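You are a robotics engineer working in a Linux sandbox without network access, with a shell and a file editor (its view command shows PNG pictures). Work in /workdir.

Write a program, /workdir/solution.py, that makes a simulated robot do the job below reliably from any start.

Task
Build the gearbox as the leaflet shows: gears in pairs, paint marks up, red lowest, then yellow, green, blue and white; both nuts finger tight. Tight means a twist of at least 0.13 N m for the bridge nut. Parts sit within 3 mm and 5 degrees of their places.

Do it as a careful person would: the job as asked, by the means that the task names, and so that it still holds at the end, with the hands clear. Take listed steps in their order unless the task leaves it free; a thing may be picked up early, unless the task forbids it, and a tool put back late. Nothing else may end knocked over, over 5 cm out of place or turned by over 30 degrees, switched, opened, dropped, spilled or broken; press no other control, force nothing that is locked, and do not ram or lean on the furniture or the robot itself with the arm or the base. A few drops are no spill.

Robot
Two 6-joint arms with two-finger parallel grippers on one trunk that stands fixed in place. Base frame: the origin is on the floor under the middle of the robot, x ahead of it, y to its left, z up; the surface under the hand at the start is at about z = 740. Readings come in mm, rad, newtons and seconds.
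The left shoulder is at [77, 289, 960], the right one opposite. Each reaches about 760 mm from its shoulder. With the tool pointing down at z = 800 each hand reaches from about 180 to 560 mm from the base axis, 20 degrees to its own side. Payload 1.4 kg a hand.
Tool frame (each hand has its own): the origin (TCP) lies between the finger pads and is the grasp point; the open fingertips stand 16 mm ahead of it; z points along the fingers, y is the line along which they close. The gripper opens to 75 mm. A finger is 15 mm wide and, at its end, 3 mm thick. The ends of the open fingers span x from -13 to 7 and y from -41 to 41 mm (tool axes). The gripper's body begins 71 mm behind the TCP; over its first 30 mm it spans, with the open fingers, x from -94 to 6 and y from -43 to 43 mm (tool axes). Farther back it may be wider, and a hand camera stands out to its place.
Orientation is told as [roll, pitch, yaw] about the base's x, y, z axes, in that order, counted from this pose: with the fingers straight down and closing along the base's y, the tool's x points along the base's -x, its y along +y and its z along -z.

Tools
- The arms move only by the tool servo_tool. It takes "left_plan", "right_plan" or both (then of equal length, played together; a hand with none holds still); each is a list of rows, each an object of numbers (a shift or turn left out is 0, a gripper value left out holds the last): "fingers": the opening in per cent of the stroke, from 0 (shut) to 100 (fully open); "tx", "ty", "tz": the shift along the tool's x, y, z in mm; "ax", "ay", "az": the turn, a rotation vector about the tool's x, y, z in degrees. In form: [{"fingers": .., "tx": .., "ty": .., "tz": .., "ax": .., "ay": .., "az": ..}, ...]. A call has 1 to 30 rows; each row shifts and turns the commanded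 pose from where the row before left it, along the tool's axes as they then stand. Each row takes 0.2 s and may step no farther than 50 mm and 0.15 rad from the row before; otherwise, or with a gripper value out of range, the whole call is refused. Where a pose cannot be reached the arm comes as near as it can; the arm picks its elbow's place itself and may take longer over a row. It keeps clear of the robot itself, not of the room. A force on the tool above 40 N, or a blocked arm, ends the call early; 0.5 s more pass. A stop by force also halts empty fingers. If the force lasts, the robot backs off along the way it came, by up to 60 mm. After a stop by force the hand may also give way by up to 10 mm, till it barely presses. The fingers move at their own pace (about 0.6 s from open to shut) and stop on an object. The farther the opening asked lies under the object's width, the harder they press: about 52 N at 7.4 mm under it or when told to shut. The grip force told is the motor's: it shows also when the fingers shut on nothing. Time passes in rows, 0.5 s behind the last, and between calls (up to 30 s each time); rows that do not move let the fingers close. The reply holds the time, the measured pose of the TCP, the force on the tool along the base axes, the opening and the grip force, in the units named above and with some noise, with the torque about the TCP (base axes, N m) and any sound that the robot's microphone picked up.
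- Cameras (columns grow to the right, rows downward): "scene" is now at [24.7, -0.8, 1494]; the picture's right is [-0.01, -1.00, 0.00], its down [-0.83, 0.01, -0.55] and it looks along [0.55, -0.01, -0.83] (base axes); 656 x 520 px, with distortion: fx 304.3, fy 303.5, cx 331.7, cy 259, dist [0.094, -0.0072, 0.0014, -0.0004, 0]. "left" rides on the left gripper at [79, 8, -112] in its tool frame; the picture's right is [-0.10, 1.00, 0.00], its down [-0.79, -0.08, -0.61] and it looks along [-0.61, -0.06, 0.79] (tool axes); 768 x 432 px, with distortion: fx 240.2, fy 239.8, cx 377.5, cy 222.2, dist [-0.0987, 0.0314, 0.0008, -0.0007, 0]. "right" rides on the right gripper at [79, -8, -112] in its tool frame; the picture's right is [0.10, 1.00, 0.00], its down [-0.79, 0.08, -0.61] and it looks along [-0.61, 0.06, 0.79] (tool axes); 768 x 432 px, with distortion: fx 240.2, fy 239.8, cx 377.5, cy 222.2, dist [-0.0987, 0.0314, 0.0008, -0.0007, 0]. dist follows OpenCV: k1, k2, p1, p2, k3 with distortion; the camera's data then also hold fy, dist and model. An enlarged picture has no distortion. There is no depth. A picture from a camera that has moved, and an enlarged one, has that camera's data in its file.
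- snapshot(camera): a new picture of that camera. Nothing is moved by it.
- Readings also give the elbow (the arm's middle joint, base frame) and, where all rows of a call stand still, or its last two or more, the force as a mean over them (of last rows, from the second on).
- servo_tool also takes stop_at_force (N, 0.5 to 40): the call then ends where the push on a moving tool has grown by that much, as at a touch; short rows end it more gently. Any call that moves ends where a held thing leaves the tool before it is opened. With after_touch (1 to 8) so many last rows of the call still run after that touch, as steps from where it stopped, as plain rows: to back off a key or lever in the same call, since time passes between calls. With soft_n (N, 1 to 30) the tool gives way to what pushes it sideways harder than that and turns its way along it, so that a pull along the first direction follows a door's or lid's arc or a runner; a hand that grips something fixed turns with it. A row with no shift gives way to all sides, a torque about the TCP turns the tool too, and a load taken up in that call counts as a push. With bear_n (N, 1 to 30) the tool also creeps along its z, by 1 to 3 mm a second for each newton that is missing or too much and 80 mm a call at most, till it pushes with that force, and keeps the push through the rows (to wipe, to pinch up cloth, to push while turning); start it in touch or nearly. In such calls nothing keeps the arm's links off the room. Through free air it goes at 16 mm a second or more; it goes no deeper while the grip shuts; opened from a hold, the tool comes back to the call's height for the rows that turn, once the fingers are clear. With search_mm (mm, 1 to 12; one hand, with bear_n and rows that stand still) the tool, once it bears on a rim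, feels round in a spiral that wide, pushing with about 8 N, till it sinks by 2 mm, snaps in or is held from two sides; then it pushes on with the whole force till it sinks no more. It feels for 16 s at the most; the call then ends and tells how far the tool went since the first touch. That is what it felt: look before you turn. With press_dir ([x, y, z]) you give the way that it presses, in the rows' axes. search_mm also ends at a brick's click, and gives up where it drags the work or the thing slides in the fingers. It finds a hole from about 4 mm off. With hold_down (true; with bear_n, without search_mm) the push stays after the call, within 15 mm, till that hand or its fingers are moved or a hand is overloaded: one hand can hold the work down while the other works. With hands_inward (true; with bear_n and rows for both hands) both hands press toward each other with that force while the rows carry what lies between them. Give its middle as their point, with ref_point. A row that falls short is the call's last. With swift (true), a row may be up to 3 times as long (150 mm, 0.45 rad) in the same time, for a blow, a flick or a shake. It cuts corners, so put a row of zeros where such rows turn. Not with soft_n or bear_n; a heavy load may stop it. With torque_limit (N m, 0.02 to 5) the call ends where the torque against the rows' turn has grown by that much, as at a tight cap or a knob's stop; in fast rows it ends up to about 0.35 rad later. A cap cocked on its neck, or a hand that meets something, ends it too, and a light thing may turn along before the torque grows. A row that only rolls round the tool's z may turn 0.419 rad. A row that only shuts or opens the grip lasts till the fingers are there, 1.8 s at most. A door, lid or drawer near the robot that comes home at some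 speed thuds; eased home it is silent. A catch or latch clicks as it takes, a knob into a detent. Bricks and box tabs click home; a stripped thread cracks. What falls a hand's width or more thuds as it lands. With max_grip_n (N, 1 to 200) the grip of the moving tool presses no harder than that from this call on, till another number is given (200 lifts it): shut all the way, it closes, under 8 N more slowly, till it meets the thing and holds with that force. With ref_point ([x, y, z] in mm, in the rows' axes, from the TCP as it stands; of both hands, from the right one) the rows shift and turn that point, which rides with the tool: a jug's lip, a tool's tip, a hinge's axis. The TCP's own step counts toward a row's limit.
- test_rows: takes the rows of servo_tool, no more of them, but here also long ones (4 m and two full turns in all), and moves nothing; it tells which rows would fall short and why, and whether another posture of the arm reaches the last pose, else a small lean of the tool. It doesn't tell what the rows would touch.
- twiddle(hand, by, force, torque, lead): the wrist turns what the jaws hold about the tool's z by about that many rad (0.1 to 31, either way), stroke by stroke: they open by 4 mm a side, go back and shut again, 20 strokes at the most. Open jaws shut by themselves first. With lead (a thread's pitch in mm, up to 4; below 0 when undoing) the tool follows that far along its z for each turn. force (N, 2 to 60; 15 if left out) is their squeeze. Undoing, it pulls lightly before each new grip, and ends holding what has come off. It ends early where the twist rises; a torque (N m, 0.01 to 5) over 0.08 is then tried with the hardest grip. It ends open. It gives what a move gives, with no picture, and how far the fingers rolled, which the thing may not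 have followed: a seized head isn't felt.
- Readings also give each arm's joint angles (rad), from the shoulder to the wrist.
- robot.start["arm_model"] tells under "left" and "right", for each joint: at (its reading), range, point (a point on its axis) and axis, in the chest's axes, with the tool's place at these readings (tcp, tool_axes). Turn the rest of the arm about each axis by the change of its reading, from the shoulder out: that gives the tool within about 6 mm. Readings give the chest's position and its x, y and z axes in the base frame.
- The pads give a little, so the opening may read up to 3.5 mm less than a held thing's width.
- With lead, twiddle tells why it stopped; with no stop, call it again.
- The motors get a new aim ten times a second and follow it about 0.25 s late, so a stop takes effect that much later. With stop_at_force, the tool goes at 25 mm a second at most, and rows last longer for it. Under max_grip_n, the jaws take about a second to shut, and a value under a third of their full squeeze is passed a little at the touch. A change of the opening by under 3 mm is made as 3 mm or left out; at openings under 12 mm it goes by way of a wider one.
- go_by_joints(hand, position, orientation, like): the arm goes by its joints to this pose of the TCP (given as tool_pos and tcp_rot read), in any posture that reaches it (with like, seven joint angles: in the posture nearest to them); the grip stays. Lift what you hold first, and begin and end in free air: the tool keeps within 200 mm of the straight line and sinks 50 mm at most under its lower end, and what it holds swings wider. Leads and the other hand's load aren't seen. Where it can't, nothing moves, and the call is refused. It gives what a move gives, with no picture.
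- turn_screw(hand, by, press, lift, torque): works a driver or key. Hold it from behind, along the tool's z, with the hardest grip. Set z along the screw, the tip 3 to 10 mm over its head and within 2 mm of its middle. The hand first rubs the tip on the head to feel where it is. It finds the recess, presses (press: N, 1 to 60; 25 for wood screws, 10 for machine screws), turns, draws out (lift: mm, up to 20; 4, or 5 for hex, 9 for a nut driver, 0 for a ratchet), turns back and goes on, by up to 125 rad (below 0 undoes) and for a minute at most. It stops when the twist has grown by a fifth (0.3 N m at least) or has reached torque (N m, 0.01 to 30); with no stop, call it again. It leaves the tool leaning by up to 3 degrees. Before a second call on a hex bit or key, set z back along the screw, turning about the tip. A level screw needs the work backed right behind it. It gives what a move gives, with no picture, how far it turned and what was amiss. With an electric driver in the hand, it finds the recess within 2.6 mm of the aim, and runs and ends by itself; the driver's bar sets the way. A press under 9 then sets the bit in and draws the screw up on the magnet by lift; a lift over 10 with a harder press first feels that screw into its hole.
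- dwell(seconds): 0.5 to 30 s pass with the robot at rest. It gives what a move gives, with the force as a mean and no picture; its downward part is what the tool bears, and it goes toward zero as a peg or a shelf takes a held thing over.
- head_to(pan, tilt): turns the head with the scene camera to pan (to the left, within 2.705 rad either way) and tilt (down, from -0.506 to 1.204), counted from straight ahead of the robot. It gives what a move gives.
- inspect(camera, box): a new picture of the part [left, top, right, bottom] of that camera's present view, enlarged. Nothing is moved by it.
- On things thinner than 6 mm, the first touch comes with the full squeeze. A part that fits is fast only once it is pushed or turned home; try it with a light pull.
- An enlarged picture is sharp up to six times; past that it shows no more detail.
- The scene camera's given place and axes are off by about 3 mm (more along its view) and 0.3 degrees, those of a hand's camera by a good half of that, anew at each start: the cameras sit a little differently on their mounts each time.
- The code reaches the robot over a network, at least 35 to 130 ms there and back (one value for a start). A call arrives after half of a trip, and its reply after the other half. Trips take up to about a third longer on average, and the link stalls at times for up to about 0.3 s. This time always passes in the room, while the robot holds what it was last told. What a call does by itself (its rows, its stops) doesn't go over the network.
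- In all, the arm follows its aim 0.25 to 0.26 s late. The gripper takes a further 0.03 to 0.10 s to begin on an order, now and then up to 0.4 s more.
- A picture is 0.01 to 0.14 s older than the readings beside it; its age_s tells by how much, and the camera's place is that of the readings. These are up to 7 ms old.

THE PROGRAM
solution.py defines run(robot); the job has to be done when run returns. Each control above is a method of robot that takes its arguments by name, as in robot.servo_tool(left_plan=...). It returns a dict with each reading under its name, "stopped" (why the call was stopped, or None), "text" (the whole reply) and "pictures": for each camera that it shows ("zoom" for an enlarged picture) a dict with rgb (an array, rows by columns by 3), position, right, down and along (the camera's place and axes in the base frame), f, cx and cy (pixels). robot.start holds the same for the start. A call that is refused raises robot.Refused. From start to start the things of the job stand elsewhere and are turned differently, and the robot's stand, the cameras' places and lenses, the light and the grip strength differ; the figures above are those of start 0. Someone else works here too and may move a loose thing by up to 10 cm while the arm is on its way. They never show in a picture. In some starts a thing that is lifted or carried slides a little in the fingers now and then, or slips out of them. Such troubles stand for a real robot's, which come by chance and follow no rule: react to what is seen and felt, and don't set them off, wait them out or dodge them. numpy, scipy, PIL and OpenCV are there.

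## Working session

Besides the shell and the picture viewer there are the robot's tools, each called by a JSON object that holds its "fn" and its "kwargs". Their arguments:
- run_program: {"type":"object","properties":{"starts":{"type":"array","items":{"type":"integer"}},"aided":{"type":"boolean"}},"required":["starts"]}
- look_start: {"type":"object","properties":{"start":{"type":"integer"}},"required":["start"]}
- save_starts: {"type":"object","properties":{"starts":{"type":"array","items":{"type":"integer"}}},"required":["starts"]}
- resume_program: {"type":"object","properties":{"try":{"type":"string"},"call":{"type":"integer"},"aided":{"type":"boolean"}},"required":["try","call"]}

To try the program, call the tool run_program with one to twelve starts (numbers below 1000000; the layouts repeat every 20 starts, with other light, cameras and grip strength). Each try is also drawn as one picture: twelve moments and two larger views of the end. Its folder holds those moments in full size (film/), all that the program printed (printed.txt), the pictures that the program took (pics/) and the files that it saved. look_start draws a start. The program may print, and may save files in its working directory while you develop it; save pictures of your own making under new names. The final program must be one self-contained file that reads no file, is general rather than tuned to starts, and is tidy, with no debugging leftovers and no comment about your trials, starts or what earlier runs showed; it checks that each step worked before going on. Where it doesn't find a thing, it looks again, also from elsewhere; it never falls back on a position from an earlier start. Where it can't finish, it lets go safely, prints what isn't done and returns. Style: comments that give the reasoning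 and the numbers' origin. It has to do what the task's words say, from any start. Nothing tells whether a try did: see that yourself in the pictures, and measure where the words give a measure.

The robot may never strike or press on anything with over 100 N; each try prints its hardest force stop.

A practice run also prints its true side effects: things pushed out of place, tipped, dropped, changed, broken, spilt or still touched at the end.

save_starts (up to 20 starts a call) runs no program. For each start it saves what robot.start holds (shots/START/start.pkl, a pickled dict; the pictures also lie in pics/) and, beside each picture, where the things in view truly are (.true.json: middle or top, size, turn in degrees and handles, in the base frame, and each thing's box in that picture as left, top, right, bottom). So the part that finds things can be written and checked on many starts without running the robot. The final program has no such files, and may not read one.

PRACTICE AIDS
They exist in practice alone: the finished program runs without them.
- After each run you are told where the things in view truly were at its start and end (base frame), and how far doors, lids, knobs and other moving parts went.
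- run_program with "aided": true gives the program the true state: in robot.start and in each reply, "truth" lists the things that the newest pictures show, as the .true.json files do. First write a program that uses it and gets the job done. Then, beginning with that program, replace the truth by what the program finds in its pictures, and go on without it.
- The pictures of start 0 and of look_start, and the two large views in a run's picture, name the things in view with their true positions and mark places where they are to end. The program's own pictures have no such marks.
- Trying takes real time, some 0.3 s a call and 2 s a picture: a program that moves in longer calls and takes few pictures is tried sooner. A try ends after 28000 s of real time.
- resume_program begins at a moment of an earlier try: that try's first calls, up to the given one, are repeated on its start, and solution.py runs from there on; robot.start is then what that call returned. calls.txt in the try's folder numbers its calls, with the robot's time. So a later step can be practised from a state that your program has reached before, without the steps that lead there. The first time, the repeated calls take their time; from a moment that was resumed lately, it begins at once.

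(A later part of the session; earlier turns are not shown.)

View /workdir/pics/m.png

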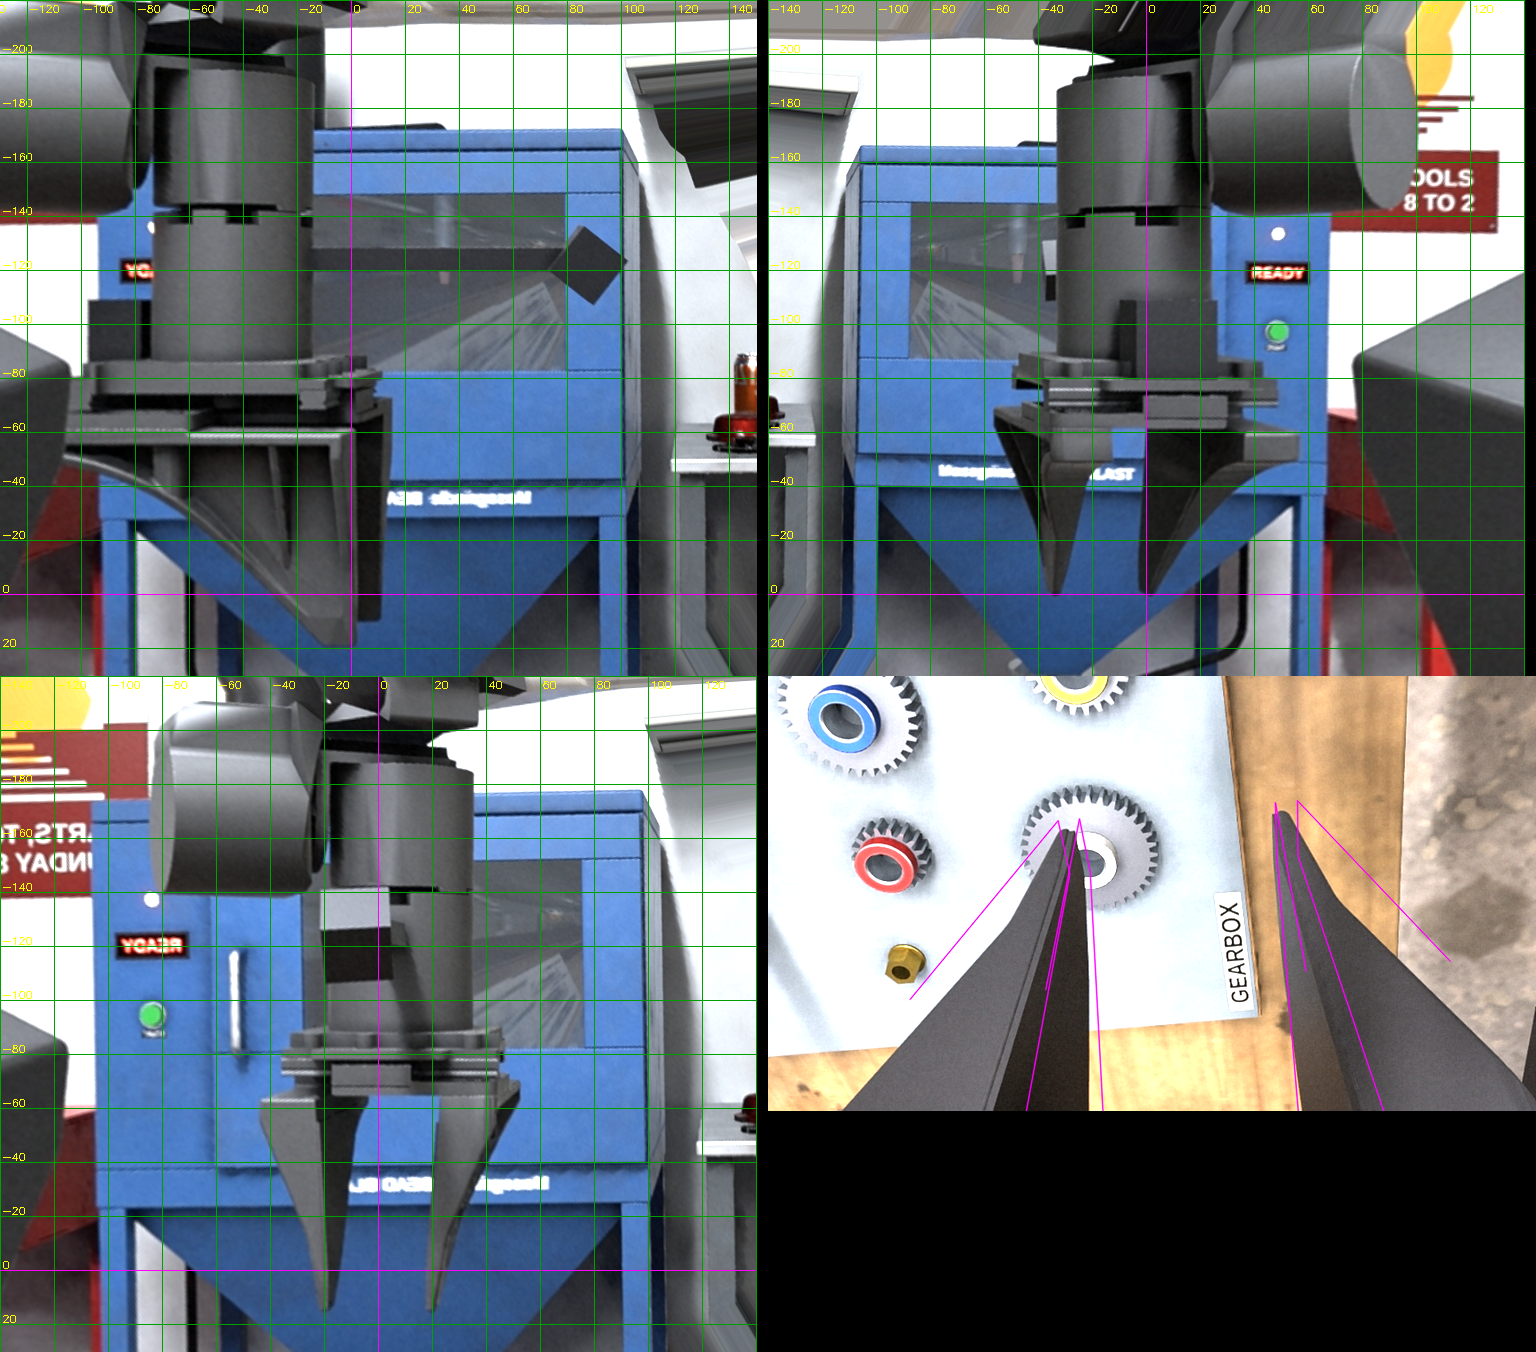

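```bash
cd /workdir; ls; ls src runs; cat build.py; cat src/10_geometry.py src/20_kinematics.py src/25_arm.py src/27_motion.py
```

```text
ba.pkl
ba.py
base.py
build.py
cal18.pkl
dev.py
e1.py
e2.py
e3.py
e4.py
e5.py
e6.py
e7.py
fitk.py
kin.py
kin_body.txt
lib.py
meas.pkl
mont.py
off.py
pics
plot.py
reach.py
runs
sfm.py
shots
solution.py
src
start0
t1.py
t10.py
t11.py
t12.py
t13.py
t14.py
t15.py
t16.py
t17.py
t18.py
t19.py
t2.py
t20.py
t21.py
t22.py
t23.py
t3.py
t4.py
t5.py
t6.py
t7.py
t8.py
t9.py
tracks.pkl
vis.py
runs:
002_start1
003_start18
004_start18
005_start18
006_start18
007_start18
008_start18
009_start18
010_start18
011_start18
012_start1
012_start10
012_start14
012_start5
013_start1

src:
10_geometry.py
20_kinematics.py
25_arm.py
27_motion.py
30_calibration.py
40_fitting.py
45_parts.py
50_survey.py
import sys,glob
def lib(upto=99):
    return ''.join(open(f).read() for f in sorted(glob.glob('/workdir/src/*.py')) if int(f.split('/')[-1][:2])<=upto)
if __name__=='__main__':
    open('/workdir/lib.py','w').write(lib())
    if len(sys.argv)>1: open('/workdir/solution.py','w').write(lib()+'\n'+open('/workdir/dev.py').read()+'\n'+open(sys.argv[1]).read())
from copy import copy
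from functools import lru_cache
from itertools import product

import cv2
import numpy as np
import scipy.sparse as sparse
from scipy.sparse.csgraph import connected_components
from scipy.spatial.transform import Rotation

# ------------------------------------------------------------------------------------------------
# Geometry.  Lengths are in mm, angles in rad, everything in the base frame unless said otherwise.
# ------------------------------------------------------------------------------------------------
UP = np.array([0.0, 0.0, 1.0])
TOOL_DOWN = np.diag([-1.0, 1.0, -1.0])      # the pose from which roll, pitch and yaw are counted


class Trouble(Exception):
    """A step did not work; the text says what is amiss."""


def vec(*values):
    return np.array(values, float)


def norm(v):
    return float(np.linalg.norm(v))


def unit(v):
    return v / np.maximum(np.linalg.norm(v, axis=-1, keepdims=True), 1e-12)


def wrap(angle, period=2 * np.pi):
    return (angle + period / 2) % period - period / 2


def turn(rotvec):
    return cv2.Rodrigues(np.asarray(rotvec, float))[0]


def turn_of(matrix):
    return Rotation.from_matrix(matrix).as_rotvec()


def squared_up(matrix):
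    """The rotation nearest to a matrix whose entries were rounded."""
    u, _, vt = np.linalg.svd(matrix)
    return u @ vt


def cross_matrix(v):
    return np.cross(np.eye(3), v[..., None, :])


def tool_axes(yaw, lean):
    """Tool axes with a level closing line, the fingers leaning forward from straight down."""
    return turn(yaw * UP) @ turn(vec(0, -lean, 0)) @ TOOL_DOWN


def swing(a, b):
    """The shortest rotation that takes the unit vector a to b."""
    axis = np.cross(a, b)
    return turn(unit(axis) * np.arctan2(norm(axis), a @ b))


def heading(angle):
    """Level unit vectors at these angles from the base's x."""
    angle = np.asarray(angle, float)
    return np.stack([np.cos(angle), np.sin(angle), np.zeros_like(angle)], -1)


def rigid_fit(a, b):
    """The shift and turn that bring the points a nearest to the points b."""
    a, b = np.array(a), np.array(b)
    R = Rotation.align_vectors(b - b.mean(0), a - a.mean(0))[0].as_matrix()
    return b.mean(0) - R @ a.mean(0), R


def at_height(point, z):
    return vec(point[0], point[1], z)


def sample(image, pixels):
    """An image's channels at these pixels, interpolated."""
    flat = np.asarray(pixels, np.float32).reshape(-1, 2)
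    grid = np.resize(flat, (len(flat) // 1024 + 1, 1024, 2))     # remap wants short rows
    values = cv2.remap(image, grid, None, cv2.INTER_LINEAR, borderMode=cv2.BORDER_REPLICATE)
    return values.reshape(-1, image.shape[2])[:len(flat)].reshape(*np.shape(pixels)[:-1], image.shape[2])


class View:
    """A picture with its camera: R's columns are the picture's right, down and along."""

    def __init__(self, picture):
        self.rgb = picture["rgb"]
        self.image = self.rgb.astype(np.float32)
        self.size = vec(self.rgb.shape[1], self.rgb.shape[0])
        self.pos = np.array(picture["position"], float)
        self.R = squared_up(np.array([picture["right"], picture["down"], picture["along"]]).T)
        self.f = vec(picture["f"], picture.get("fy", picture["f"]))
        self.centre = vec(picture["cx"], picture["cy"]) - 0.5     # told from the pixel's corner
        self.dist = picture.get("dist")
        self.hand = None     # for a hand's camera: the tool's place and axes, its gap, what it holds

    def distort(self, xy):
        if self.dist is None:
            return xy
        k1, k2, p1, p2, k3 = self.dist
        x, y = xy[..., 0], xy[..., 1]
        r2 = x * x + y * y
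        gain = 1 + r2 * (k1 + r2 * (k2 + r2 * k3))
        return np.stack([x * gain + 2 * p1 * x * y + p2 * (r2 + 2 * x * x),
                         y * gain + p1 * (r2 + 2 * y * y) + 2 * p2 * x * y], -1)

    def project(self, points):
        local = (np.asarray(points, float) - self.pos) @ self.R
        # The clip keeps points beside or behind the camera out of the picture.
        xy = np.clip(local[..., :2] / np.maximum(local[..., 2:], 1e-3), -2.5, 2.5)
        return self.distort(xy) * self.f + self.centre

    def bearings(self, pixels):
        """Unit rays through these pixels of an enlarged picture, in the camera's axes."""
        xy = (np.asarray(pixels, float) - self.centre) / self.f
        return unit(np.concatenate([xy, np.ones_like(xy[..., :1])], -1))

    def on_plane(self, pixels, z):
        rays = self.bearings(pixels) @ self.R.T
        return self.pos + rays * ((z - self.pos[2]) / rays[..., 2:])

    def inside(self, pixels, margin=1.0):
        return np.all((pixels >= margin) & (pixels <= self.size - 1 - margin), -1)

    def scale(self, point):
        """Pixels per mm at a point."""
        return self.f[0] / max((point - self.pos) @ self.R[:, 2], 1.0)

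    def sample(self, pixels):
        return sample(self.image, pixels)

    def colours(self, points):
        return self.sample(self.project(points))


# ------------------------------------------------------------------------------------------------
# The arm's kinematics, and how its true pose differs from what the motors tell.
# ------------------------------------------------------------------------------------------------
class Chain:
    """The six moving joints of one arm, from robot.start["arm_model"]."""

    def __init__(self, model, chest):
        self.moving = [i for i, (low, high) in enumerate(model["range"]) if high > low]
        self.q0 = np.array(model["at"])[self.moving]
        self.limits = np.array(model["range"])[self.moving]
        self.points = np.array(model["point"])[self.moving] + chest
        self.axes = unit(np.array(model["axis"])[self.moving])
        self.tcp = np.array(model["tcp"]) + chest
        self.R = squared_up(np.array(model["tool_axes"]).T)

    def moved(self, shift, R):
        """The same chain, turned about the origin and shifted."""
        chain = copy(self)
        chain.points, chain.axes = shift + self.points @ R.T, self.axes @ R.T
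        chain.tcp, chain.R = shift + R @ self.tcp, R @ self.R
        return chain

    def frames(self, q):
        """The tool's position and axes, and a point and the axis of each joint."""
        R, t, points, axes = np.eye(3), np.zeros(3), [], []
        for point, axis, angle in zip(self.points, self.axes, q - self.q0):
            points.append(R @ point + t)
            axes.append(R @ axis)
            step = turn(axis * angle)
            t, R = t + R @ (point - step @ point), R @ step
        return R @ self.tcp + t, R @ self.R, np.array(points), np.array(axes)

    def pose(self, q):
        return self.frames(q)[:2]

    def jacobian(self, q, point=None):
        """Shift of the TCP (or of a point that rides with it) and turn, per rad of each joint."""
        tcp, _, points, axes = self.frames(q)
        return np.vstack([np.cross(axes, (tcp if point is None else point) - points).T, axes.T])

    def solve(self, p, R, q):
        """Joint angles for a pose by damped least squares, and by how much they miss it."""
        weight = np.repeat([1.0, 200.0], 3)      # a turn counts by what it moves the wrist
        for _ in range(60):
            now, axes = self.pose(q)
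            miss = weight * np.r_[p - now, turn_of(R @ axes.T)]
            if norm(miss) < 0.005:
                break
            J = weight[:, None] * self.jacobian(q)
            step = np.linalg.solve(J.T @ J + 25 * np.eye(6), J.T @ miss)
            q = np.clip(q + step * min(1, 0.3 / np.abs(step).max()), *self.limits.T)
        return q, norm(miss)

    def gravity(self, q, load=0.0):
        """The torque (N m) of the links' weight, and of a load (kg) at the TCP, on each joint."""
        tcp, _, points, axes = self.frames(q)
        # Rough masses of upper arm, forearm, the two wrist links and the gripper of a light arm.
        masses = [(1, 1.3, (points[1] + points[2]) / 2), (2, 1.0, (points[2] + points[3]) / 2),
                  (3, 0.45, points[4]), (4, 0.4, points[5]), (5, 0.7, (points[5] + tcp) / 2),
                  (5, load, tcp)]
        torque = np.zeros(6)
        for last, mass, centre in masses:
            lever = np.cross(centre - points[:last + 1], -UP)
            torque[:last + 1] += 9.81e-3 * mass * np.sum(axes[:last + 1] * lever, 1)
        return torque

STROKE = 75.0                # the gripper's full opening
# An arm's errors, with how large each may be before any picture is taken: six joint offsets (the
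# tool is told to be off by 2 to 6 degrees), the camera's shift and turn on its mount (told: 1.7 mm
# and 0.17 degrees), the give of joints 2 to 5 under their load, in rad per N m, and the play of
# joint 1, which bears no weight, so that its link trails the motor.
ERROR_SPREAD = np.r_[np.radians([3, 2, 2, 3, 3, 4]), [1.7] * 3, [0.003] * 3,
                     3e-4, 3e-4, 3e-3, 3e-3, 1.2e-3]
ERROR_GUESS = np.r_[np.zeros(12), 4e-4, 3e-4, 4e-3, 4e-3, 2.4e-3]
# What the model leaves unexplained in each joint from one posture to the next.
JOINT_SCATTER = np.radians([0.06, 0.04, 0.04, 0.05, 0.07, 0.07])


class Posture:
    """Motor angles, where link 1 lies in its play (-1 to 1), and the load (kg) in the hand."""

    def __init__(self, q, slack=0.0, load=0.0):
        self.q, self.slack, self.load = q, slack, load


class ArmModel:
    """Turns motor angles into the true pose of the tool and of its camera, and back."""

    def __init__(self, name, start):
        self.name = name
        self.chain = Chain(start["arm_model"][name], np.round(start["chest position"]))
        self.links = self.chain      # `chain` is what the robot reckons with, `links` the true one
        self.errors = ERROR_GUESS.copy()
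        self.lens = View(start["pictures"][name])
        p, R = self.chain.tcp, self.chain.R
        self.mount = R.T @ (self.lens.pos - p), R.T @ self.lens.R

    def deviation(self, posture):
        """Link angles minus motor angles."""
        give = np.r_[0, self.errors[12:16], 0] * self.chain.gravity(posture.q, posture.load)
        return self.errors[:6] + give + np.r_[posture.slack * self.errors[16], np.zeros(5)]

    def tool_pose(self, posture):
        return self.links.pose(posture.q + self.deviation(posture))

    def true_mount(self):
        return self.mount[0] + self.errors[6:9], turn(self.errors[9:12]) @ self.mount[1]

    def camera_pose(self, posture):
        (p, R), (shift, axes) = self.tool_pose(posture), self.true_mount()
        return p + R @ shift, R @ axes

    def locate_view(self, view, posture, gap=STROKE):
        """Gives a picture of this hand's camera the true places of the camera and of the fingers."""
        view.pos, view.R = self.camera_pose(posture)
        view.hand = *self.tool_pose(posture), gap, None

    def error_effects(self, posture):
        """How each of the errors shifts and turns the camera."""
        q = posture.q + self.deviation(posture)
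        by_joint = self.links.jacobian(q, self.camera_pose(posture)[0])
        by_load = by_joint * self.chain.gravity(posture.q, posture.load)
        return np.hstack([by_joint, np.kron(np.eye(2), self.links.pose(q)[1]), by_load[:, 1:5],
                          by_joint[:, :1] * posture.slack])

    def motor_angles(self, view, near):
        """The motor angles behind a picture: its camera data are finer than the joint readings."""
        R = view.R @ self.mount[1].T
        return self.chain.solve(view.pos - R @ self.mount[0], R, near)[0]


# ------------------------------------------------------------------------------------------------
# Moving an arm to true poses.
# ------------------------------------------------------------------------------------------------
# How far each motor's aim must lead for the joint to slip, from hysteresis loops of small steps.
STICTION = vec(0.0032, 0.0096, 0.004, 0.004, 0.004, 0.004)
PARK = vec(270, 450, 1000)      # of the left hand: out of the scene camera's view of the mat
ELBOW_OUT = vec(0.3, 0.6, 1.2, 1.0, 1.57, 0.0)      # an ordinary working posture, to solve from


def eased(count):
    """Fractions of a way for so many rows, gentle at both ends."""
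    t = np.arange(1, count + 1) / count
    return t if count < 4 else (t + t * t * (3 - 2 * t) * 2) / 3


class Arm(ArmModel):
    def __init__(self, robot, name):
        super().__init__(name, robot.start)
        self.robot = robot
        self.side = 1 if name == "left" else -1
        self.posture = Posture(self.chain.q0)
        self.aim = self.chain.q0         # the motors' command, which the robot does not tell
        self.lead = np.zeros(6)          # the part of the command that overcomes friction
        self.bias = np.zeros(6)          # the part that makes up for what else holds the joints back
        self.read(robot.start)
        self.goal = self.tool_pose(self.posture)

    # -- readings
    def read(self, reply):
        """Takes in a reply.  Its joint angles are rounded to 0.1 degree; the TCP refines them."""
        value = lambda key: np.array(reply[f"{self.name}_{key}"], float)
        q = value("joint angles")[self.chain.moving]
        p, R = self.chain.pose(q)
        told = Rotation.from_euler("xyz", value("tcp_rot")).as_matrix() @ TOOL_DOWN
        weight = np.r_[[1 / 0.05] * 3, [1 / 6e-4] * 9]
        J = np.vstack([self.chain.jacobian(q), np.eye(6)])
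        miss = np.r_[value("tool_pos") - p, turn_of(told @ R.T), np.zeros(6)]
        self.moved_to(q + np.linalg.lstsq(weight[:, None] * J, weight * miss, rcond=None)[0])
        self.gap, self.force = float(value("finger_gap")), value("ft_force")
        self.torque, self.reply = value("torque"), reply

    def moved_to(self, q):
        slack = self.posture.slack - (q[0] - self.posture.q[0]) / max(self.errors[16], 1e-4)
        self.posture = Posture(q, np.clip(slack, -1, 1), self.posture.load)
        self.p, self.R = self.tool_pose(self.posture)

    def look(self, points=None):
        """A picture, free of distortion, of the part of the view that holds these points (or of
        all of it), with the camera where it truly is."""
        self.lens.pos, self.lens.R = self.camera_pose(self.posture)
        reply = self.robot.inspect(camera=self.name, box=box_round(self.lens, points))
        view = View(reply["pictures"]["zoom"])
        self.moved_to(self.motor_angles(view, self.posture.q))
        self.locate_view(view, self.posture, self.gap)
        return view

    def sees(self, point):
        """Whether a point lies in the picture of this hand's camera, clear of its rim."""
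        self.lens.pos, self.lens.R = self.camera_pose(self.posture)
        return self.lens.inside(self.lens.project(point), 15)

    # -- planning
    def links_for(self, p, R, near=None):
        """Link angles for a true pose, or None where the arm falls short or is nearly stretched."""
        q, miss = self.links.solve(p, R, ELBOW_OUT if near is None else near)
        room = np.minimum(q - self.errors[:6] - self.chain.limits[:, 0],
                          self.chain.limits[:, 1] - q + self.errors[:6])
        return q if miss < 0.2 and np.all(room > vec(0.05, 0.05, 0.25, 0.05, 0.05, 0.04)) else None

    def poses_to(self, p, R, step, start=None):
        """Poses along a straight line from the last goal, about `step` apart."""
        p0, R0 = self.goal if start is None else start
        spin = turn_of(R @ R0.T)
        count = max(1, int(np.ceil(max(norm(p - p0) / step, norm(spin) / 0.08))))
        return [(p0 + t * (p - p0), turn(t * spin) @ R0) for t in eased(count)]

    def aims_for(self, poses):
        """Motor aims that bring the tool through these true poses, friction and play allowed for."""
        aims, slack, motors = [], self.posture.slack, self.posture.q
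        links = motors + self.deviation(self.posture)
        for p, R in poses:
            wanted = self.links.solve(p, R, links)[0]
            way = np.sign(wanted - links) * (np.abs(wanted - links) > 6e-4)
            slack = -way[0] if way[0] else slack
            self.lead = np.where(way, way * STICTION, self.lead)
            links = wanted
            motors = wanted - self.deviation(Posture(motors, slack, self.posture.load))
            aims.append(motors + self.lead + self.bias)
        self.goal, self.way, self.expected = poses[-1], way, motors
        return aims

    def rows_for(self, aims, opening=None):
        """servo_tool rows that take the command through these motor aims."""
        rows = []
        for aim in aims:
            (p0, R0), (p1, R1) = self.chain.pose(self.aim), self.chain.pose(aim)
            spin = turn_of(R0.T @ R1)
            parts = int(max(norm(p1 - p0) / 48, norm(spin) / 0.145)) + 1
            for k in range(parts):
                shift = (R0 @ turn(spin * k / parts)).T @ (p1 - p0) / parts
                rows.append(dict(zip(("tx", "ty", "tz", "ax", "ay", "az"),
                                     map(float, np.r_[shift, np.degrees(spin / parts)]))))
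            self.aim = aim
        if opening is not None:
            rows[0]["fingers"] = float(np.clip(100 * opening / STROKE, 0, 100))
        return rows

    # -- moving
    def play(self, rows, **options):
        for first in range(0, len(rows), 30):
            reply = self.robot.servo_tool(**{self.name + "_plan": rows[first:first + 30]}, **options)
            self.read(reply)
            if reply["stopped"]:
                self.aim, self.goal = self.posture.q, (self.p, self.R)
                self.lead, self.bias = np.zeros(6), np.zeros(6)
                raise Trouble(f"the {self.name} arm was stopped: {reply['stopped']}")

    def follow(self, poses, opening=None, learn=0.0):
        """Goes through the poses.  In free air, `learn` feeds what it fell short into the bias."""
        self.play(self.rows_for(self.aims_for(poses), opening))
        self.bias = np.clip(self.bias + learn * (self.expected - self.posture.q), -0.04, 0.04)

    def go(self, p, R=None, step=25.0, opening=None, learn=0.0):
        self.follow(self.poses_to(p, self.goal[1] if R is None else R, step), opening, learn)

    def park(self):
        self.go(PARK * [1, self.side, 1], TOOL_DOWN, step=35)

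    def jump(self, p, R):
        """Goes by the joints, which also puts the motors' command at a known place."""
        orientation = Rotation.from_matrix(R @ TOOL_DOWN).as_euler("xyz")
        self.read(self.robot.go_by_joints(hand=self.name, position=p.tolist(),
                                          orientation=orientation.tolist()))
        self.aim = self.chain.solve(p, R, self.posture.q)[0]
        self.lead, self.bias, self.goal = np.zeros(6), np.zeros(6), (self.p, self.R)


def box_round(view, points):
    """The box for an enlarged picture that holds these points: sharp up to six times."""
    if points is None:
        return [0, 0, *map(int, view.size)]
    pixels = view.project(points).reshape(-1, 2)
    low, high = pixels.min(0), pixels.max(0)
    half = np.minimum(np.maximum((high - low) / 2, view.size / 12), view.size / 2)
    middle = np.clip((low + high) / 2, half, view.size - half)
    return [int(x) for x in np.r_[middle - half, middle + half]]
```

```bash
cd /workdir; cat src/30_calibration.py src/40_fitting.py
```

```text
# ------------------------------------------------------------------------------------------------
# Self-calibration: the hand cameras see the same corners of the room from many postures, and a
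# bundle adjustment finds the joint offsets and camera mounts that make all pictures agree.
# ------------------------------------------------------------------------------------------------
def hand_mask(view):
    """White where a hand camera's whole picture is free of the hand itself."""
    mask = np.full(view.rgb.shape[:2], 255, np.uint8)
    # The fingertips lie just above the picture's middle; the open hand widens below them.
    outline = [(0.37, 0.38), (0.63, 0.38), (0.77, 0.68), (0.72, 1), (0.28, 1), (0.23, 0.68)]
    return cv2.fillPoly(mask, [np.int32(outline * view.size)], 0)


def match_corners(views):
    """SIFT corners followed over the pictures: picture index, track index and bearing of each."""
    sift = cv2.SIFT_create(contrastThreshold=0.015)
    bearings, looks = [], []
    for view in views:
        keys, look = sift.detectAndCompute(cv2.cvtColor(view.rgb, cv2.COLOR_RGB2GRAY), hand_mask(view))
        # SIFT doubles the picture first, which shifts its corners by a quarter pixel.
        bearings.append(view.bearings(np.array([key.pt for key in keys]) - 0.25))
        looks.append(np.sqrt(look / look.sum(1, keepdims=True)))
    first = np.cumsum([0] + [len(b) for b in bearings])
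    links = []
    for i in range(len(views)):
        for j in range(i):
            alike = looks[i] @ looks[j].T
            a, b = np.arange(len(alike)), alike.argmax(1)
            mutual, best = alike.argmax(0)[b] == a, alike[a, b]
            alike[a, b] = -1
            clear = mutual & (1 - best < 0.75 ** 2 * (1 - alike.max(1)))     # Lowe's ratio test
            a, b = a[clear], b[clear]
            if len(a) < 20:
                continue
            x, y = bearings[i][a], bearings[j][b]
            _, fits = cv2.findEssentialMat(x[:, :2] / x[:, 2:], y[:, :2] / y[:, 2:], np.eye(3),
                                           cv2.USAC_MAGSAC, 0.999, 1 / views[i].f[0])
            if fits is not None and fits.sum() >= 20:
                links.append(np.c_[first[i] + a, first[j] + b][fits[:, 0] > 0])
    if not links:
        raise Trouble("the hand cameras show nothing to calibrate on")
    links = np.vstack(links)
    graph = sparse.coo_matrix((np.ones(len(links)), links.T), shape=(first[-1],) * 2)
    track = connected_components(graph, directed=False)[1]
    picture = np.repeat(np.arange(len(views)), np.diff(first))
    length = np.bincount(track)
    pictures_in = np.bincount(np.unique(np.c_[track, picture], axis=0)[:, 0])
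    keep = ((length >= 3) & (length == pictures_in))[track]
    return picture[keep], np.unique(track[keep], return_inverse=True)[1], np.vstack(bearings)[keep]


def summed(index, values, count):
    total = np.zeros((count,) + values.shape[1:])
    np.add.at(total, index, values)
    return total


def triangulate(positions, rays, track, pull=3e-4):
    """The point nearest to each track's rays; rays that hardly cross give one 0.6 m away."""
    count = track.max() + 1
    across = np.eye(3) - rays[:, :, None] * rays[:, None, :]
    A = summed(track, across + pull * np.eye(3), count)
    b = summed(track, np.einsum("nij,nj->ni", across, positions) + pull * (positions + 600 * rays),
               count)
    return np.linalg.solve(A, b[..., None])[..., 0]


def adjust_bundle(shots, picture, track, bearing):
    """Fits each arm's `errors` to its shots, a list of (arm, posture, view).

    The unknowns are the corners, each picture's own pose, and the arms' errors; each pose is tied
    to what its arm's model gives.  Returns the median miss of a corner in pixels.
    """
    arms = list(dict.fromkeys(arm for arm, _, _ in shots))
    n, m, count, size = len(shots), len(arms), track.max() + 1, len(ERROR_SPREAD)
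    focal = shots[0][2].f[0]
    pos, R = map(np.array, zip(*[arm.camera_pose(posture) for arm, posture, _ in shots]))
    corners = None
    for scale in [20] * 5 + [5] * 5 + [2] * 3 + [0] + [2] * 4 + [0.5] * 12:    # px; 0: start anew
        rays = np.einsum("nij,nj->ni", R[picture], bearing)
        if corners is None or not scale:
            corners = triangulate(pos[picture], rays, track)
        if not scale:
            continue
        reach = corners[track] - pos[picture]
        length = np.linalg.norm(reach, axis=1)
        way = reach / length[:, None]
        miss = focal * (way - rays)
        weight = 1 / (scale ** 2 + np.sum(miss ** 2, 1))        # Cauchy: outliers count little
        Jx = focal * (np.eye(3) - way[:, :, None] * way[:, None, :]) / length[:, None, None]
        Jc = np.concatenate([-Jx, focal * cross_matrix(rays)], 2)
        JxT, JcT = (weight[:, None, None] * J.transpose(0, 2, 1) for J in (Jx, Jc))
        depth = np.bincount(track, length) / np.bincount(track)
        Hx = summed(track, JxT @ Jx, count) + np.eye(3) * (4 / (scale * depth) ** 2)[:, None, None]
        gx = summed(track, np.einsum("nij,nj->ni", JxT, miss), count).ravel()
        rows, cols = np.broadcast_arrays(6 * picture[:, None, None] + np.arange(6)[:, None],
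                                         3 * track[:, None, None] + np.arange(3))
        W = sparse.csr_matrix(((JcT @ Jx).ravel(), (rows.ravel(), cols.ravel())),
                              shape=(6 * n, 3 * count))
        Hx_inv = sparse.bsr_matrix((np.linalg.inv(Hx), np.arange(count), np.arange(count + 1)))

        # Normal equations with the corners eliminated, then the ties and the priors on top.
        H, g = np.zeros((6 * n + size * m,) * 2), np.zeros(6 * n + size * m)
        H[:6 * n, :6 * n] = (sparse.block_diag(list(summed(picture, JcT @ Jc, n)))
                             - W @ Hx_inv @ W.T).toarray()
        g[:6 * n] = (summed(picture, np.einsum("nij,nj->ni", JcT, miss), n).ravel()
                     - W @ (Hx_inv @ gx))
        for i, (arm, posture, _) in enumerate(shots):
            model_pos, model_R = arm.camera_pose(posture)
            by_joint = arm.chain.jacobian(posture.q, model_pos)
            spread = by_joint * JOINT_SCATTER @ (by_joint * JOINT_SCATTER).T
            tie = np.linalg.inv(spread + np.diag(np.repeat([0.2, 3e-4], 3) ** 2))
            J = np.hstack([np.eye(6), -arm.error_effects(posture)])
            index = np.r_[6 * i + np.arange(6), 6 * n + size * arms.index(arm) + np.arange(size)]
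            H[np.ix_(index, index)] += J.T @ tie @ J
            g[index] += J.T @ tie @ np.r_[pos[i] - model_pos, turn_of(R[i] @ model_R.T)]
        prior = np.tile(ERROR_SPREAD, m) ** -2.0
        H[6 * n:, 6 * n:] += np.diag(prior)
        g[6 * n:] += prior * np.concatenate([arm.errors - ERROR_GUESS for arm in arms])

        step = -np.linalg.solve(H, g)
        moves = step[:6 * n].reshape(n, 6)
        shift = -(Hx_inv @ (gx + W.T @ step[:6 * n])).reshape(-1, 3)
        corners += shift * np.minimum(1, 0.3 * depth / (np.linalg.norm(shift, axis=1) + 1e-9))[:, None]
        pos, R = pos + moves[:, :3], Rotation.from_rotvec(moves[:, 3:]).as_matrix() @ R
        for arm, change in zip(arms, step[6 * n:].reshape(m, size)):
            arm.errors = arm.errors + change
    adjust_bundle.dev = (pos, R, corners, np.sqrt(np.diag(np.linalg.inv(H)))[6 * n:].reshape(m, size))  # DEV
    return float(np.median(np.linalg.norm(miss, axis=1)))


# The postures of the left arm's tour (the right one's are mirrored): x, y, z, yaw, lean, roll.
# They cover the reach in which the work is done and turn every joint widely, while neighbouring
# pictures still share most of their view.
TOUR = [(330, 250, 1000, -0.3, 0.0, 0.0), (400, 300, 995, -0.7, 0.2, 0.15),
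        (480, 250, 995, -0.9, 0.45, 0.0), (510, 200, 995, -0.3, 0.5, -0.15),
        (460, 60, 1000, -0.55, 0.5, 0.0), (400, 20, 1000, 0.0, 0.35, 0.15),
        (350, 0, 995, 0.4, 0.15, 0.0), (330, 100, 1060, -0.2, 0.3, -0.2),
        (260, 150, 1000, -0.6, -0.1, 0.0), (270, 40, 900, 0.0, 0.1, 0.1),
        (290, 120, 860, -0.4, 0.4, 0.0), (280, 280, 860, -0.2, 0.1, -0.2),
        (300, 380, 900, -0.8, 0.3, 0.2), (300, 350, 1000, 0.2, 0.0, 0.0)]


def tour(arm, is_free):
    """Takes the arm round its tour and returns its shots.  Low postures need free room."""
    shots = []
    for x, y, z, yaw, lean, roll in TOUR:
        p = vec(x, arm.side * y, z)
        while not is_free(p):
            p = p + 20 * UP
        arm.go(p, tool_axes(arm.side * yaw, lean) @ turn(vec(arm.side * roll, 0, 0)), step=35)
        view = arm.look()
        shots.append((arm, arm.posture, view))
    return shots



# ------------------------------------------------------------------------------------------------
# Finding a thing of known shape in a picture, by laying its edges on the picture's edges.
# ------------------------------------------------------------------------------------------------
class Shape:
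    """The edges of a thing in its own frame: z up its axis, from the middle of its top face.

    rims:   (radius, z, face, y): circles; face is +1 or -1 where the plain top face lies outside
            or inside the circle, else 0.
    tubes:  (inner radius, outer radius, low z, high z): they give silhouettes and hide edges.
    lines:  (start, end, normal of one face, normal of the other): straight edges.
    period: the turn about z after which it looks the same; 0 for a round thing.
    """

    def __init__(self, rims=(), tubes=(), lines=(), silhouettes=True, period=0.0):
        self.rims, self.tubes, self.lines = rims, tubes, lines
        self.silhouettes, self.period = silhouettes, period

    def round_part(self):
        """The edges that stay where they are as the thing turns about its z."""
        return Shape([rim for rim in self.rims if not any(rim[3:])], self.tubes, (), self.silhouettes)

    def edges(self, eye):
        """Points on the edges seen from `eye`, their tangents, and the way into the top face."""
        found = []
        for radius, z, face, *y in self.rims:
            out = heading(np.linspace(0, 2 * np.pi, int(30 + 2 * radius), endpoint=False))
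            found.append((vec(0, sum(y), z) + radius * out, np.cross(UP, out), face * out))
        lines = [(a, b) for a, b, m, n in self.lines if max(m @ (eye - a), n @ (eye - a)) > 0]
        for _, radius, low, high in self.tubes if self.silhouettes else ():
            graze = np.arccos(min(radius / norm(eye[:2]), 1))
            for out in heading(np.arctan2(eye[1], eye[0]) + vec(-graze, graze)):
                lines.append((radius * out + low * UP, radius * out + high * UP))
        for a, b in lines:
            count = int(2.5 * np.sqrt(norm(b - a)))
            points = a + (np.arange(count)[:, None] + 0.5) / count * (b - a)
            found.append((points, np.tile(unit(b - a), (count, 1)), 0 * points))
        points, tangents, inward = map(np.vstack, zip(*found))
        seen = ~self.hides(points, eye)
        return points[seen], tangents[seen], inward[seen]

    def hides(self, points, eye, margin=-0.35):
        """Whether the ray from each point to the eye passes through one of the tubes."""
        ray, hidden = eye - points, np.zeros(len(points), bool)
        nearest = -np.sum(points[:, :2] * ray[:, :2], 1) / np.sum(ray[:, :2] ** 2, 1)
        for inner, outer, low, high in self.tubes:
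            t = (vec(low - margin, high + margin)[:, None] - points[:, 2]) / ray[:, 2]
            t = np.clip(np.sort(t, 0), 0, 1)
            t = np.vstack([t, np.clip(nearest, *t)])
            radii = np.linalg.norm(points[:, :2] + t[..., None] * ray[:, :2], axis=2)
            hidden |= (t[1] > t[0]) & (radii.min(0) < outer + margin) & (radii.max(0) > inner - margin)
        return hidden

    def corners(self, margin):
        """The corners of a box round the edges."""
        points = np.vstack([self.edges(vec(1e-3, 0, 1e3))[0], self.edges(vec(1e3, 0, 1e2))[0]])
        return np.array(list(product(*zip(points.min(0) - margin, points.max(0) + margin))))


def in_fingers(local, gap, margin):
    """Whether points (tool axes) lie in a finger: 3 mm thick and 12 mm wide at its end, from where
    it thickens by a third of its length and widens at 45 degrees on the side away from the camera."""
    x, y, back = local[..., 0], np.abs(local[..., 1]) - gap / 2, 16 - local[..., 2]
    return ((back > -margin) & (x < 7 + margin) & (x > -5 - back - margin)
            & (y > -margin) & (y < 4 + back / 3 + margin))


def behind_hand(view, points):
    """Which points are hidden in a hand camera's picture by the fingers or by what they hold."""
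    if view.hand is None:
        return np.zeros(len(points), bool)
    p, R, gap, held = view.hand
    rays = points[:, None] + np.linspace(0.01, 0.9, 60)[:, None] * (view.pos - points)[:, None]
    hidden = in_fingers((rays - p) @ R, gap, 0.5).any(1)
    if held is not None:
        shape, at, axes = held
        hidden |= shape.hides((points - at) @ axes, (view.pos - at) @ axes, margin=1.0)
    return hidden


class Pose:
    """Where a thing is: position and axes, with the covariance of their shift and turn."""

    def __init__(self, p, R=np.eye(3), shift=0.0, tilt=0.0, spin=0.0):
        self.p, self.R, self.cov, self.support = np.array(p, float), R, np.zeros((6, 6)), 0.0
        self.cov = self.loosened(shift, tilt, spin).cov

    def loosened(self, shift, tilt=0.0, spin=0.0):
        """The same pose, less sure by so much; `shift` is one number or one for each axis."""
        pose, along = copy(self), np.outer(self.R[:, 2], self.R[:, 2])
        pose.cov = self.cov + 1e-9 * np.eye(6)
        pose.cov[:3, :3] += np.diag(np.broadcast_to(shift, 3) ** 2.0)
        pose.cov[3:, 3:] += tilt ** 2 * (np.eye(3) - along) + spin ** 2 * along
        return pose

    def moved(self, p, R):
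        """This pose, told in a frame that lies at p with the axes R, in the outer frame."""
        pose, both = copy(self), np.kron(np.eye(2), R)
        pose.p, pose.R, pose.cov = p + R @ self.p, R @ self.R, both @ self.cov @ both.T
        return pose

    def seen_from(self, p, R):
        return self.moved(-R.T @ p, R.T)

    def point(self, local):
        return self.p + np.asarray(local, float) @ self.R.T

    @property
    def axis(self):
        return self.R[:, 2]


def visible_edges(shape, view, p, R):
    """A shape's edges in a picture: the points, their pixels, the edges' normals in the picture,
    and which of them bound the top face (their normals point away from it)."""
    points, tangents, inward = (x @ R.T for x in shape.edges((view.pos - p) @ R))
    points = points + p
    pixels = view.project(points)
    normals = unit((view.project(points + 0.01 * tangents) - pixels)[:, ::-1] * [1, -1])
    facing = np.sum((view.project(points + 0.01 * inward) - pixels) * normals, 1)
    normals[facing > 0] *= -1
    seen = view.inside(pixels, 4) & ~behind_hand(view, points)
    return points[seen], pixels[seen], normals[seen], inward.any(1)[seen]


@lru_cache(maxsize=4)
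def gradients(view, blur):
    image = cv2.GaussianBlur(view.image, (0, 0), blur)
    return [cv2.Sobel(image, cv2.CV_32F, *order, scale=0.125) for order in ((1, 0), (0, 1))]


@lru_cache(maxsize=8)
def edge_field(view, blur):
    """The direction of the edge at each pixel as a doubled angle, of length 1 where it is clear."""
    gx, gy = gradients(view, max(0.6 * blur, 0.8))
    xx, yy, xy = (np.sum(a * b, 2) for a, b in ((gx, gx), (gy, gy), (gx, gy)))
    field = np.dstack([xx - yy, 2 * xy]) / (xx + yy + (8 / (blur + 1.5)) ** 2)[..., None]
    return cv2.GaussianBlur(field, (0, 0), 0.5 * blur)


def edge_scores(shape, view, p, R, shifts, blur):
    """How well a shape's edges run along the picture's when it is shifted so from p."""
    points, _, normals, _ = visible_edges(shape, view, p, R)
    if len(points) < 12:
        return np.full(shifts.shape[:-1], -1.0)
    some = slice(None, None, len(points) // 100 + 1)
    doubled = np.c_[normals[:, 0] ** 2 - normals[:, 1] ** 2, 2 * normals.prod(1)][some]
    met = sample(edge_field(view, round(blur, 1)), view.project(points[some] + shifts[..., None, :]))
    return np.sum(met * doubled, -1).mean(-1)


def peaks(score, count):
    """The flat indices of the highest local maxima of a map."""
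    index = np.flatnonzero((score == cv2.dilate(score, np.ones((3, 3)))) & (score > -0.5))
    return index[np.argsort(-score.flat[index])][:count]


def rough_places(shape, view, prior, R, count):
    """The best few positions on a grid over all that the prior allows (three deviations)."""
    J = (view.project(prior.p + 0.01 * np.eye(3)) - view.project(prior.p)).T / 0.01
    spread = J @ prior.cov[:3, :3] @ J.T + 1e-3 * np.eye(2)
    step = max(0.6 * view.scale(prior.p), 1.0, np.linalg.det(spread) ** 0.25 / 12)
    reach = np.ceil(np.minimum(3 * np.sqrt(np.diag(spread)) / step, 60)).astype(int)
    grid = step * np.stack(np.mgrid[-reach[0]:reach[0] + 1, -reach[1]:reach[1] + 1], -1)
    pull = grid @ np.linalg.inv(spread)
    shifts = pull @ J @ prior.cov[:3, :3]
    score = edge_scores(shape, view, prior.p, R, shifts, step) - 0.004 * np.sum(pull * grid, -1)
    return prior.p + shifts.reshape(-1, 3)[peaks(score, count)]


def nearest_edges(view, pixels, normals, on_face, reach):
    """How far along its normal each point finds an edge, and how clear that edge is (0 to 1)."""
    steps = np.linspace(-2, 2, 25) * reach
    where = pixels[:, None] + steps[:, None] * normals[:, None]
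    gx, gy = (sample(slope, where) for slope in gradients(view, 1.0))
    nx, ny = normals.T[:, :, None, None]
    across, along = (np.sum(g ** 2, 2) for g in (gx * nx + gy * ny, gx * ny - gy * nx))
    strength = np.sqrt(np.maximum(across - 3 * along, 0))
    before, here, after = strength[:, :-2], strength[:, 1:-1], strength[:, 2:]
    clear = (here >= before) * (here > after) * here ** 2 / (here ** 2 + 1.5 ** 2)
    if on_face.any():
        # Of the two edges of a chamfer, the one counts that has the top face's colour behind it.
        behind = view.sample(where[on_face, 1:-1] - 2.2 * normals[on_face, None])
        face = np.median(behind[:, 5:10].reshape(-1, 3), 0)
        unlike = np.linalg.norm(behind - face, axis=2) / (12 + 0.12 * norm(face))
        clear[on_face] *= 0.25 + 0.75 / (1 + unlike ** 2)
    best = np.argmax(clear * here ** 0.3 * np.exp(-0.5 * (steps[1:-1] / reach) ** 2), 1)
    before, here, after, clear = (x[np.arange(len(best)), best] for x in (before, here, after, clear))
    between = 0.5 * (after - before) / np.maximum(2 * here - before - after, 1e-6)
    return steps[1:-1][best] + np.clip(between, -1, 1) * (steps[1] - steps[0]), clear


def refined(shape, view, prior, p, R):
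    """Gauss-Newton steps that lay the edges on ever nearer edges of the picture."""
    pose, sureness = copy(prior), np.linalg.inv(prior.cov)
    for reach in (1.0, 0.8, 0.6, 0.5, 0.4, 0.3, 0.3, 0.3):       # mm
        points, pixels, normals, on_face = visible_edges(shape, view, p, R)
        if len(points) < 12:
            return prior
        reach = max(reach * view.scale(p), 0.9 + reach)
        miss, clear = nearest_edges(view, pixels, normals, on_face, reach)
        weight = clear / (1 + (2 * miss / reach) ** 2) ** 2
        by_shift = np.einsum("nkj,nj->nk", view.project(points[:, None] + 0.01 * np.eye(3))
                             - pixels[:, None], normals) / 0.01
        J = np.hstack([by_shift, np.cross(points - p, by_shift)])
        # Neighbouring points err alike, so they are counted as ten, each good to 0.6 px.
        JT = J.T * weight * 10 / len(points) / 0.6 ** 2
        pose.cov = np.linalg.inv(JT @ J + sureness)
        step = pose.cov @ (JT @ miss - sureness @ np.r_[p - prior.p, turn_of(R @ prior.R.T)])
        p, R = p + step[:3], turn(step[3:]) @ R
    pose.p, pose.R = p, R
    pose.support = np.sum(clear * (np.abs(miss) < 0.6 * reach)) / (len(points) + 10)
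    return pose


def fit(shape, view, prior, turns=((0, 0, 0),)):
    """The pose at which a shape fits a picture best, starting from these turns of the prior.
    Its `support` is the share of its edges that the picture shows."""
    prior = copy(prior)
    prior.support = 0.0
    starts = [(p, R) for R in (turn(rotvec) @ prior.R for rotvec in turns)
              for p in rough_places(shape, view, prior, R, 3 if len(turns) < 3 else 1)]
    return max([prior] + [refined(shape, view, prior, p, R) for p, R in starts],
               key=lambda pose: pose.support)
```

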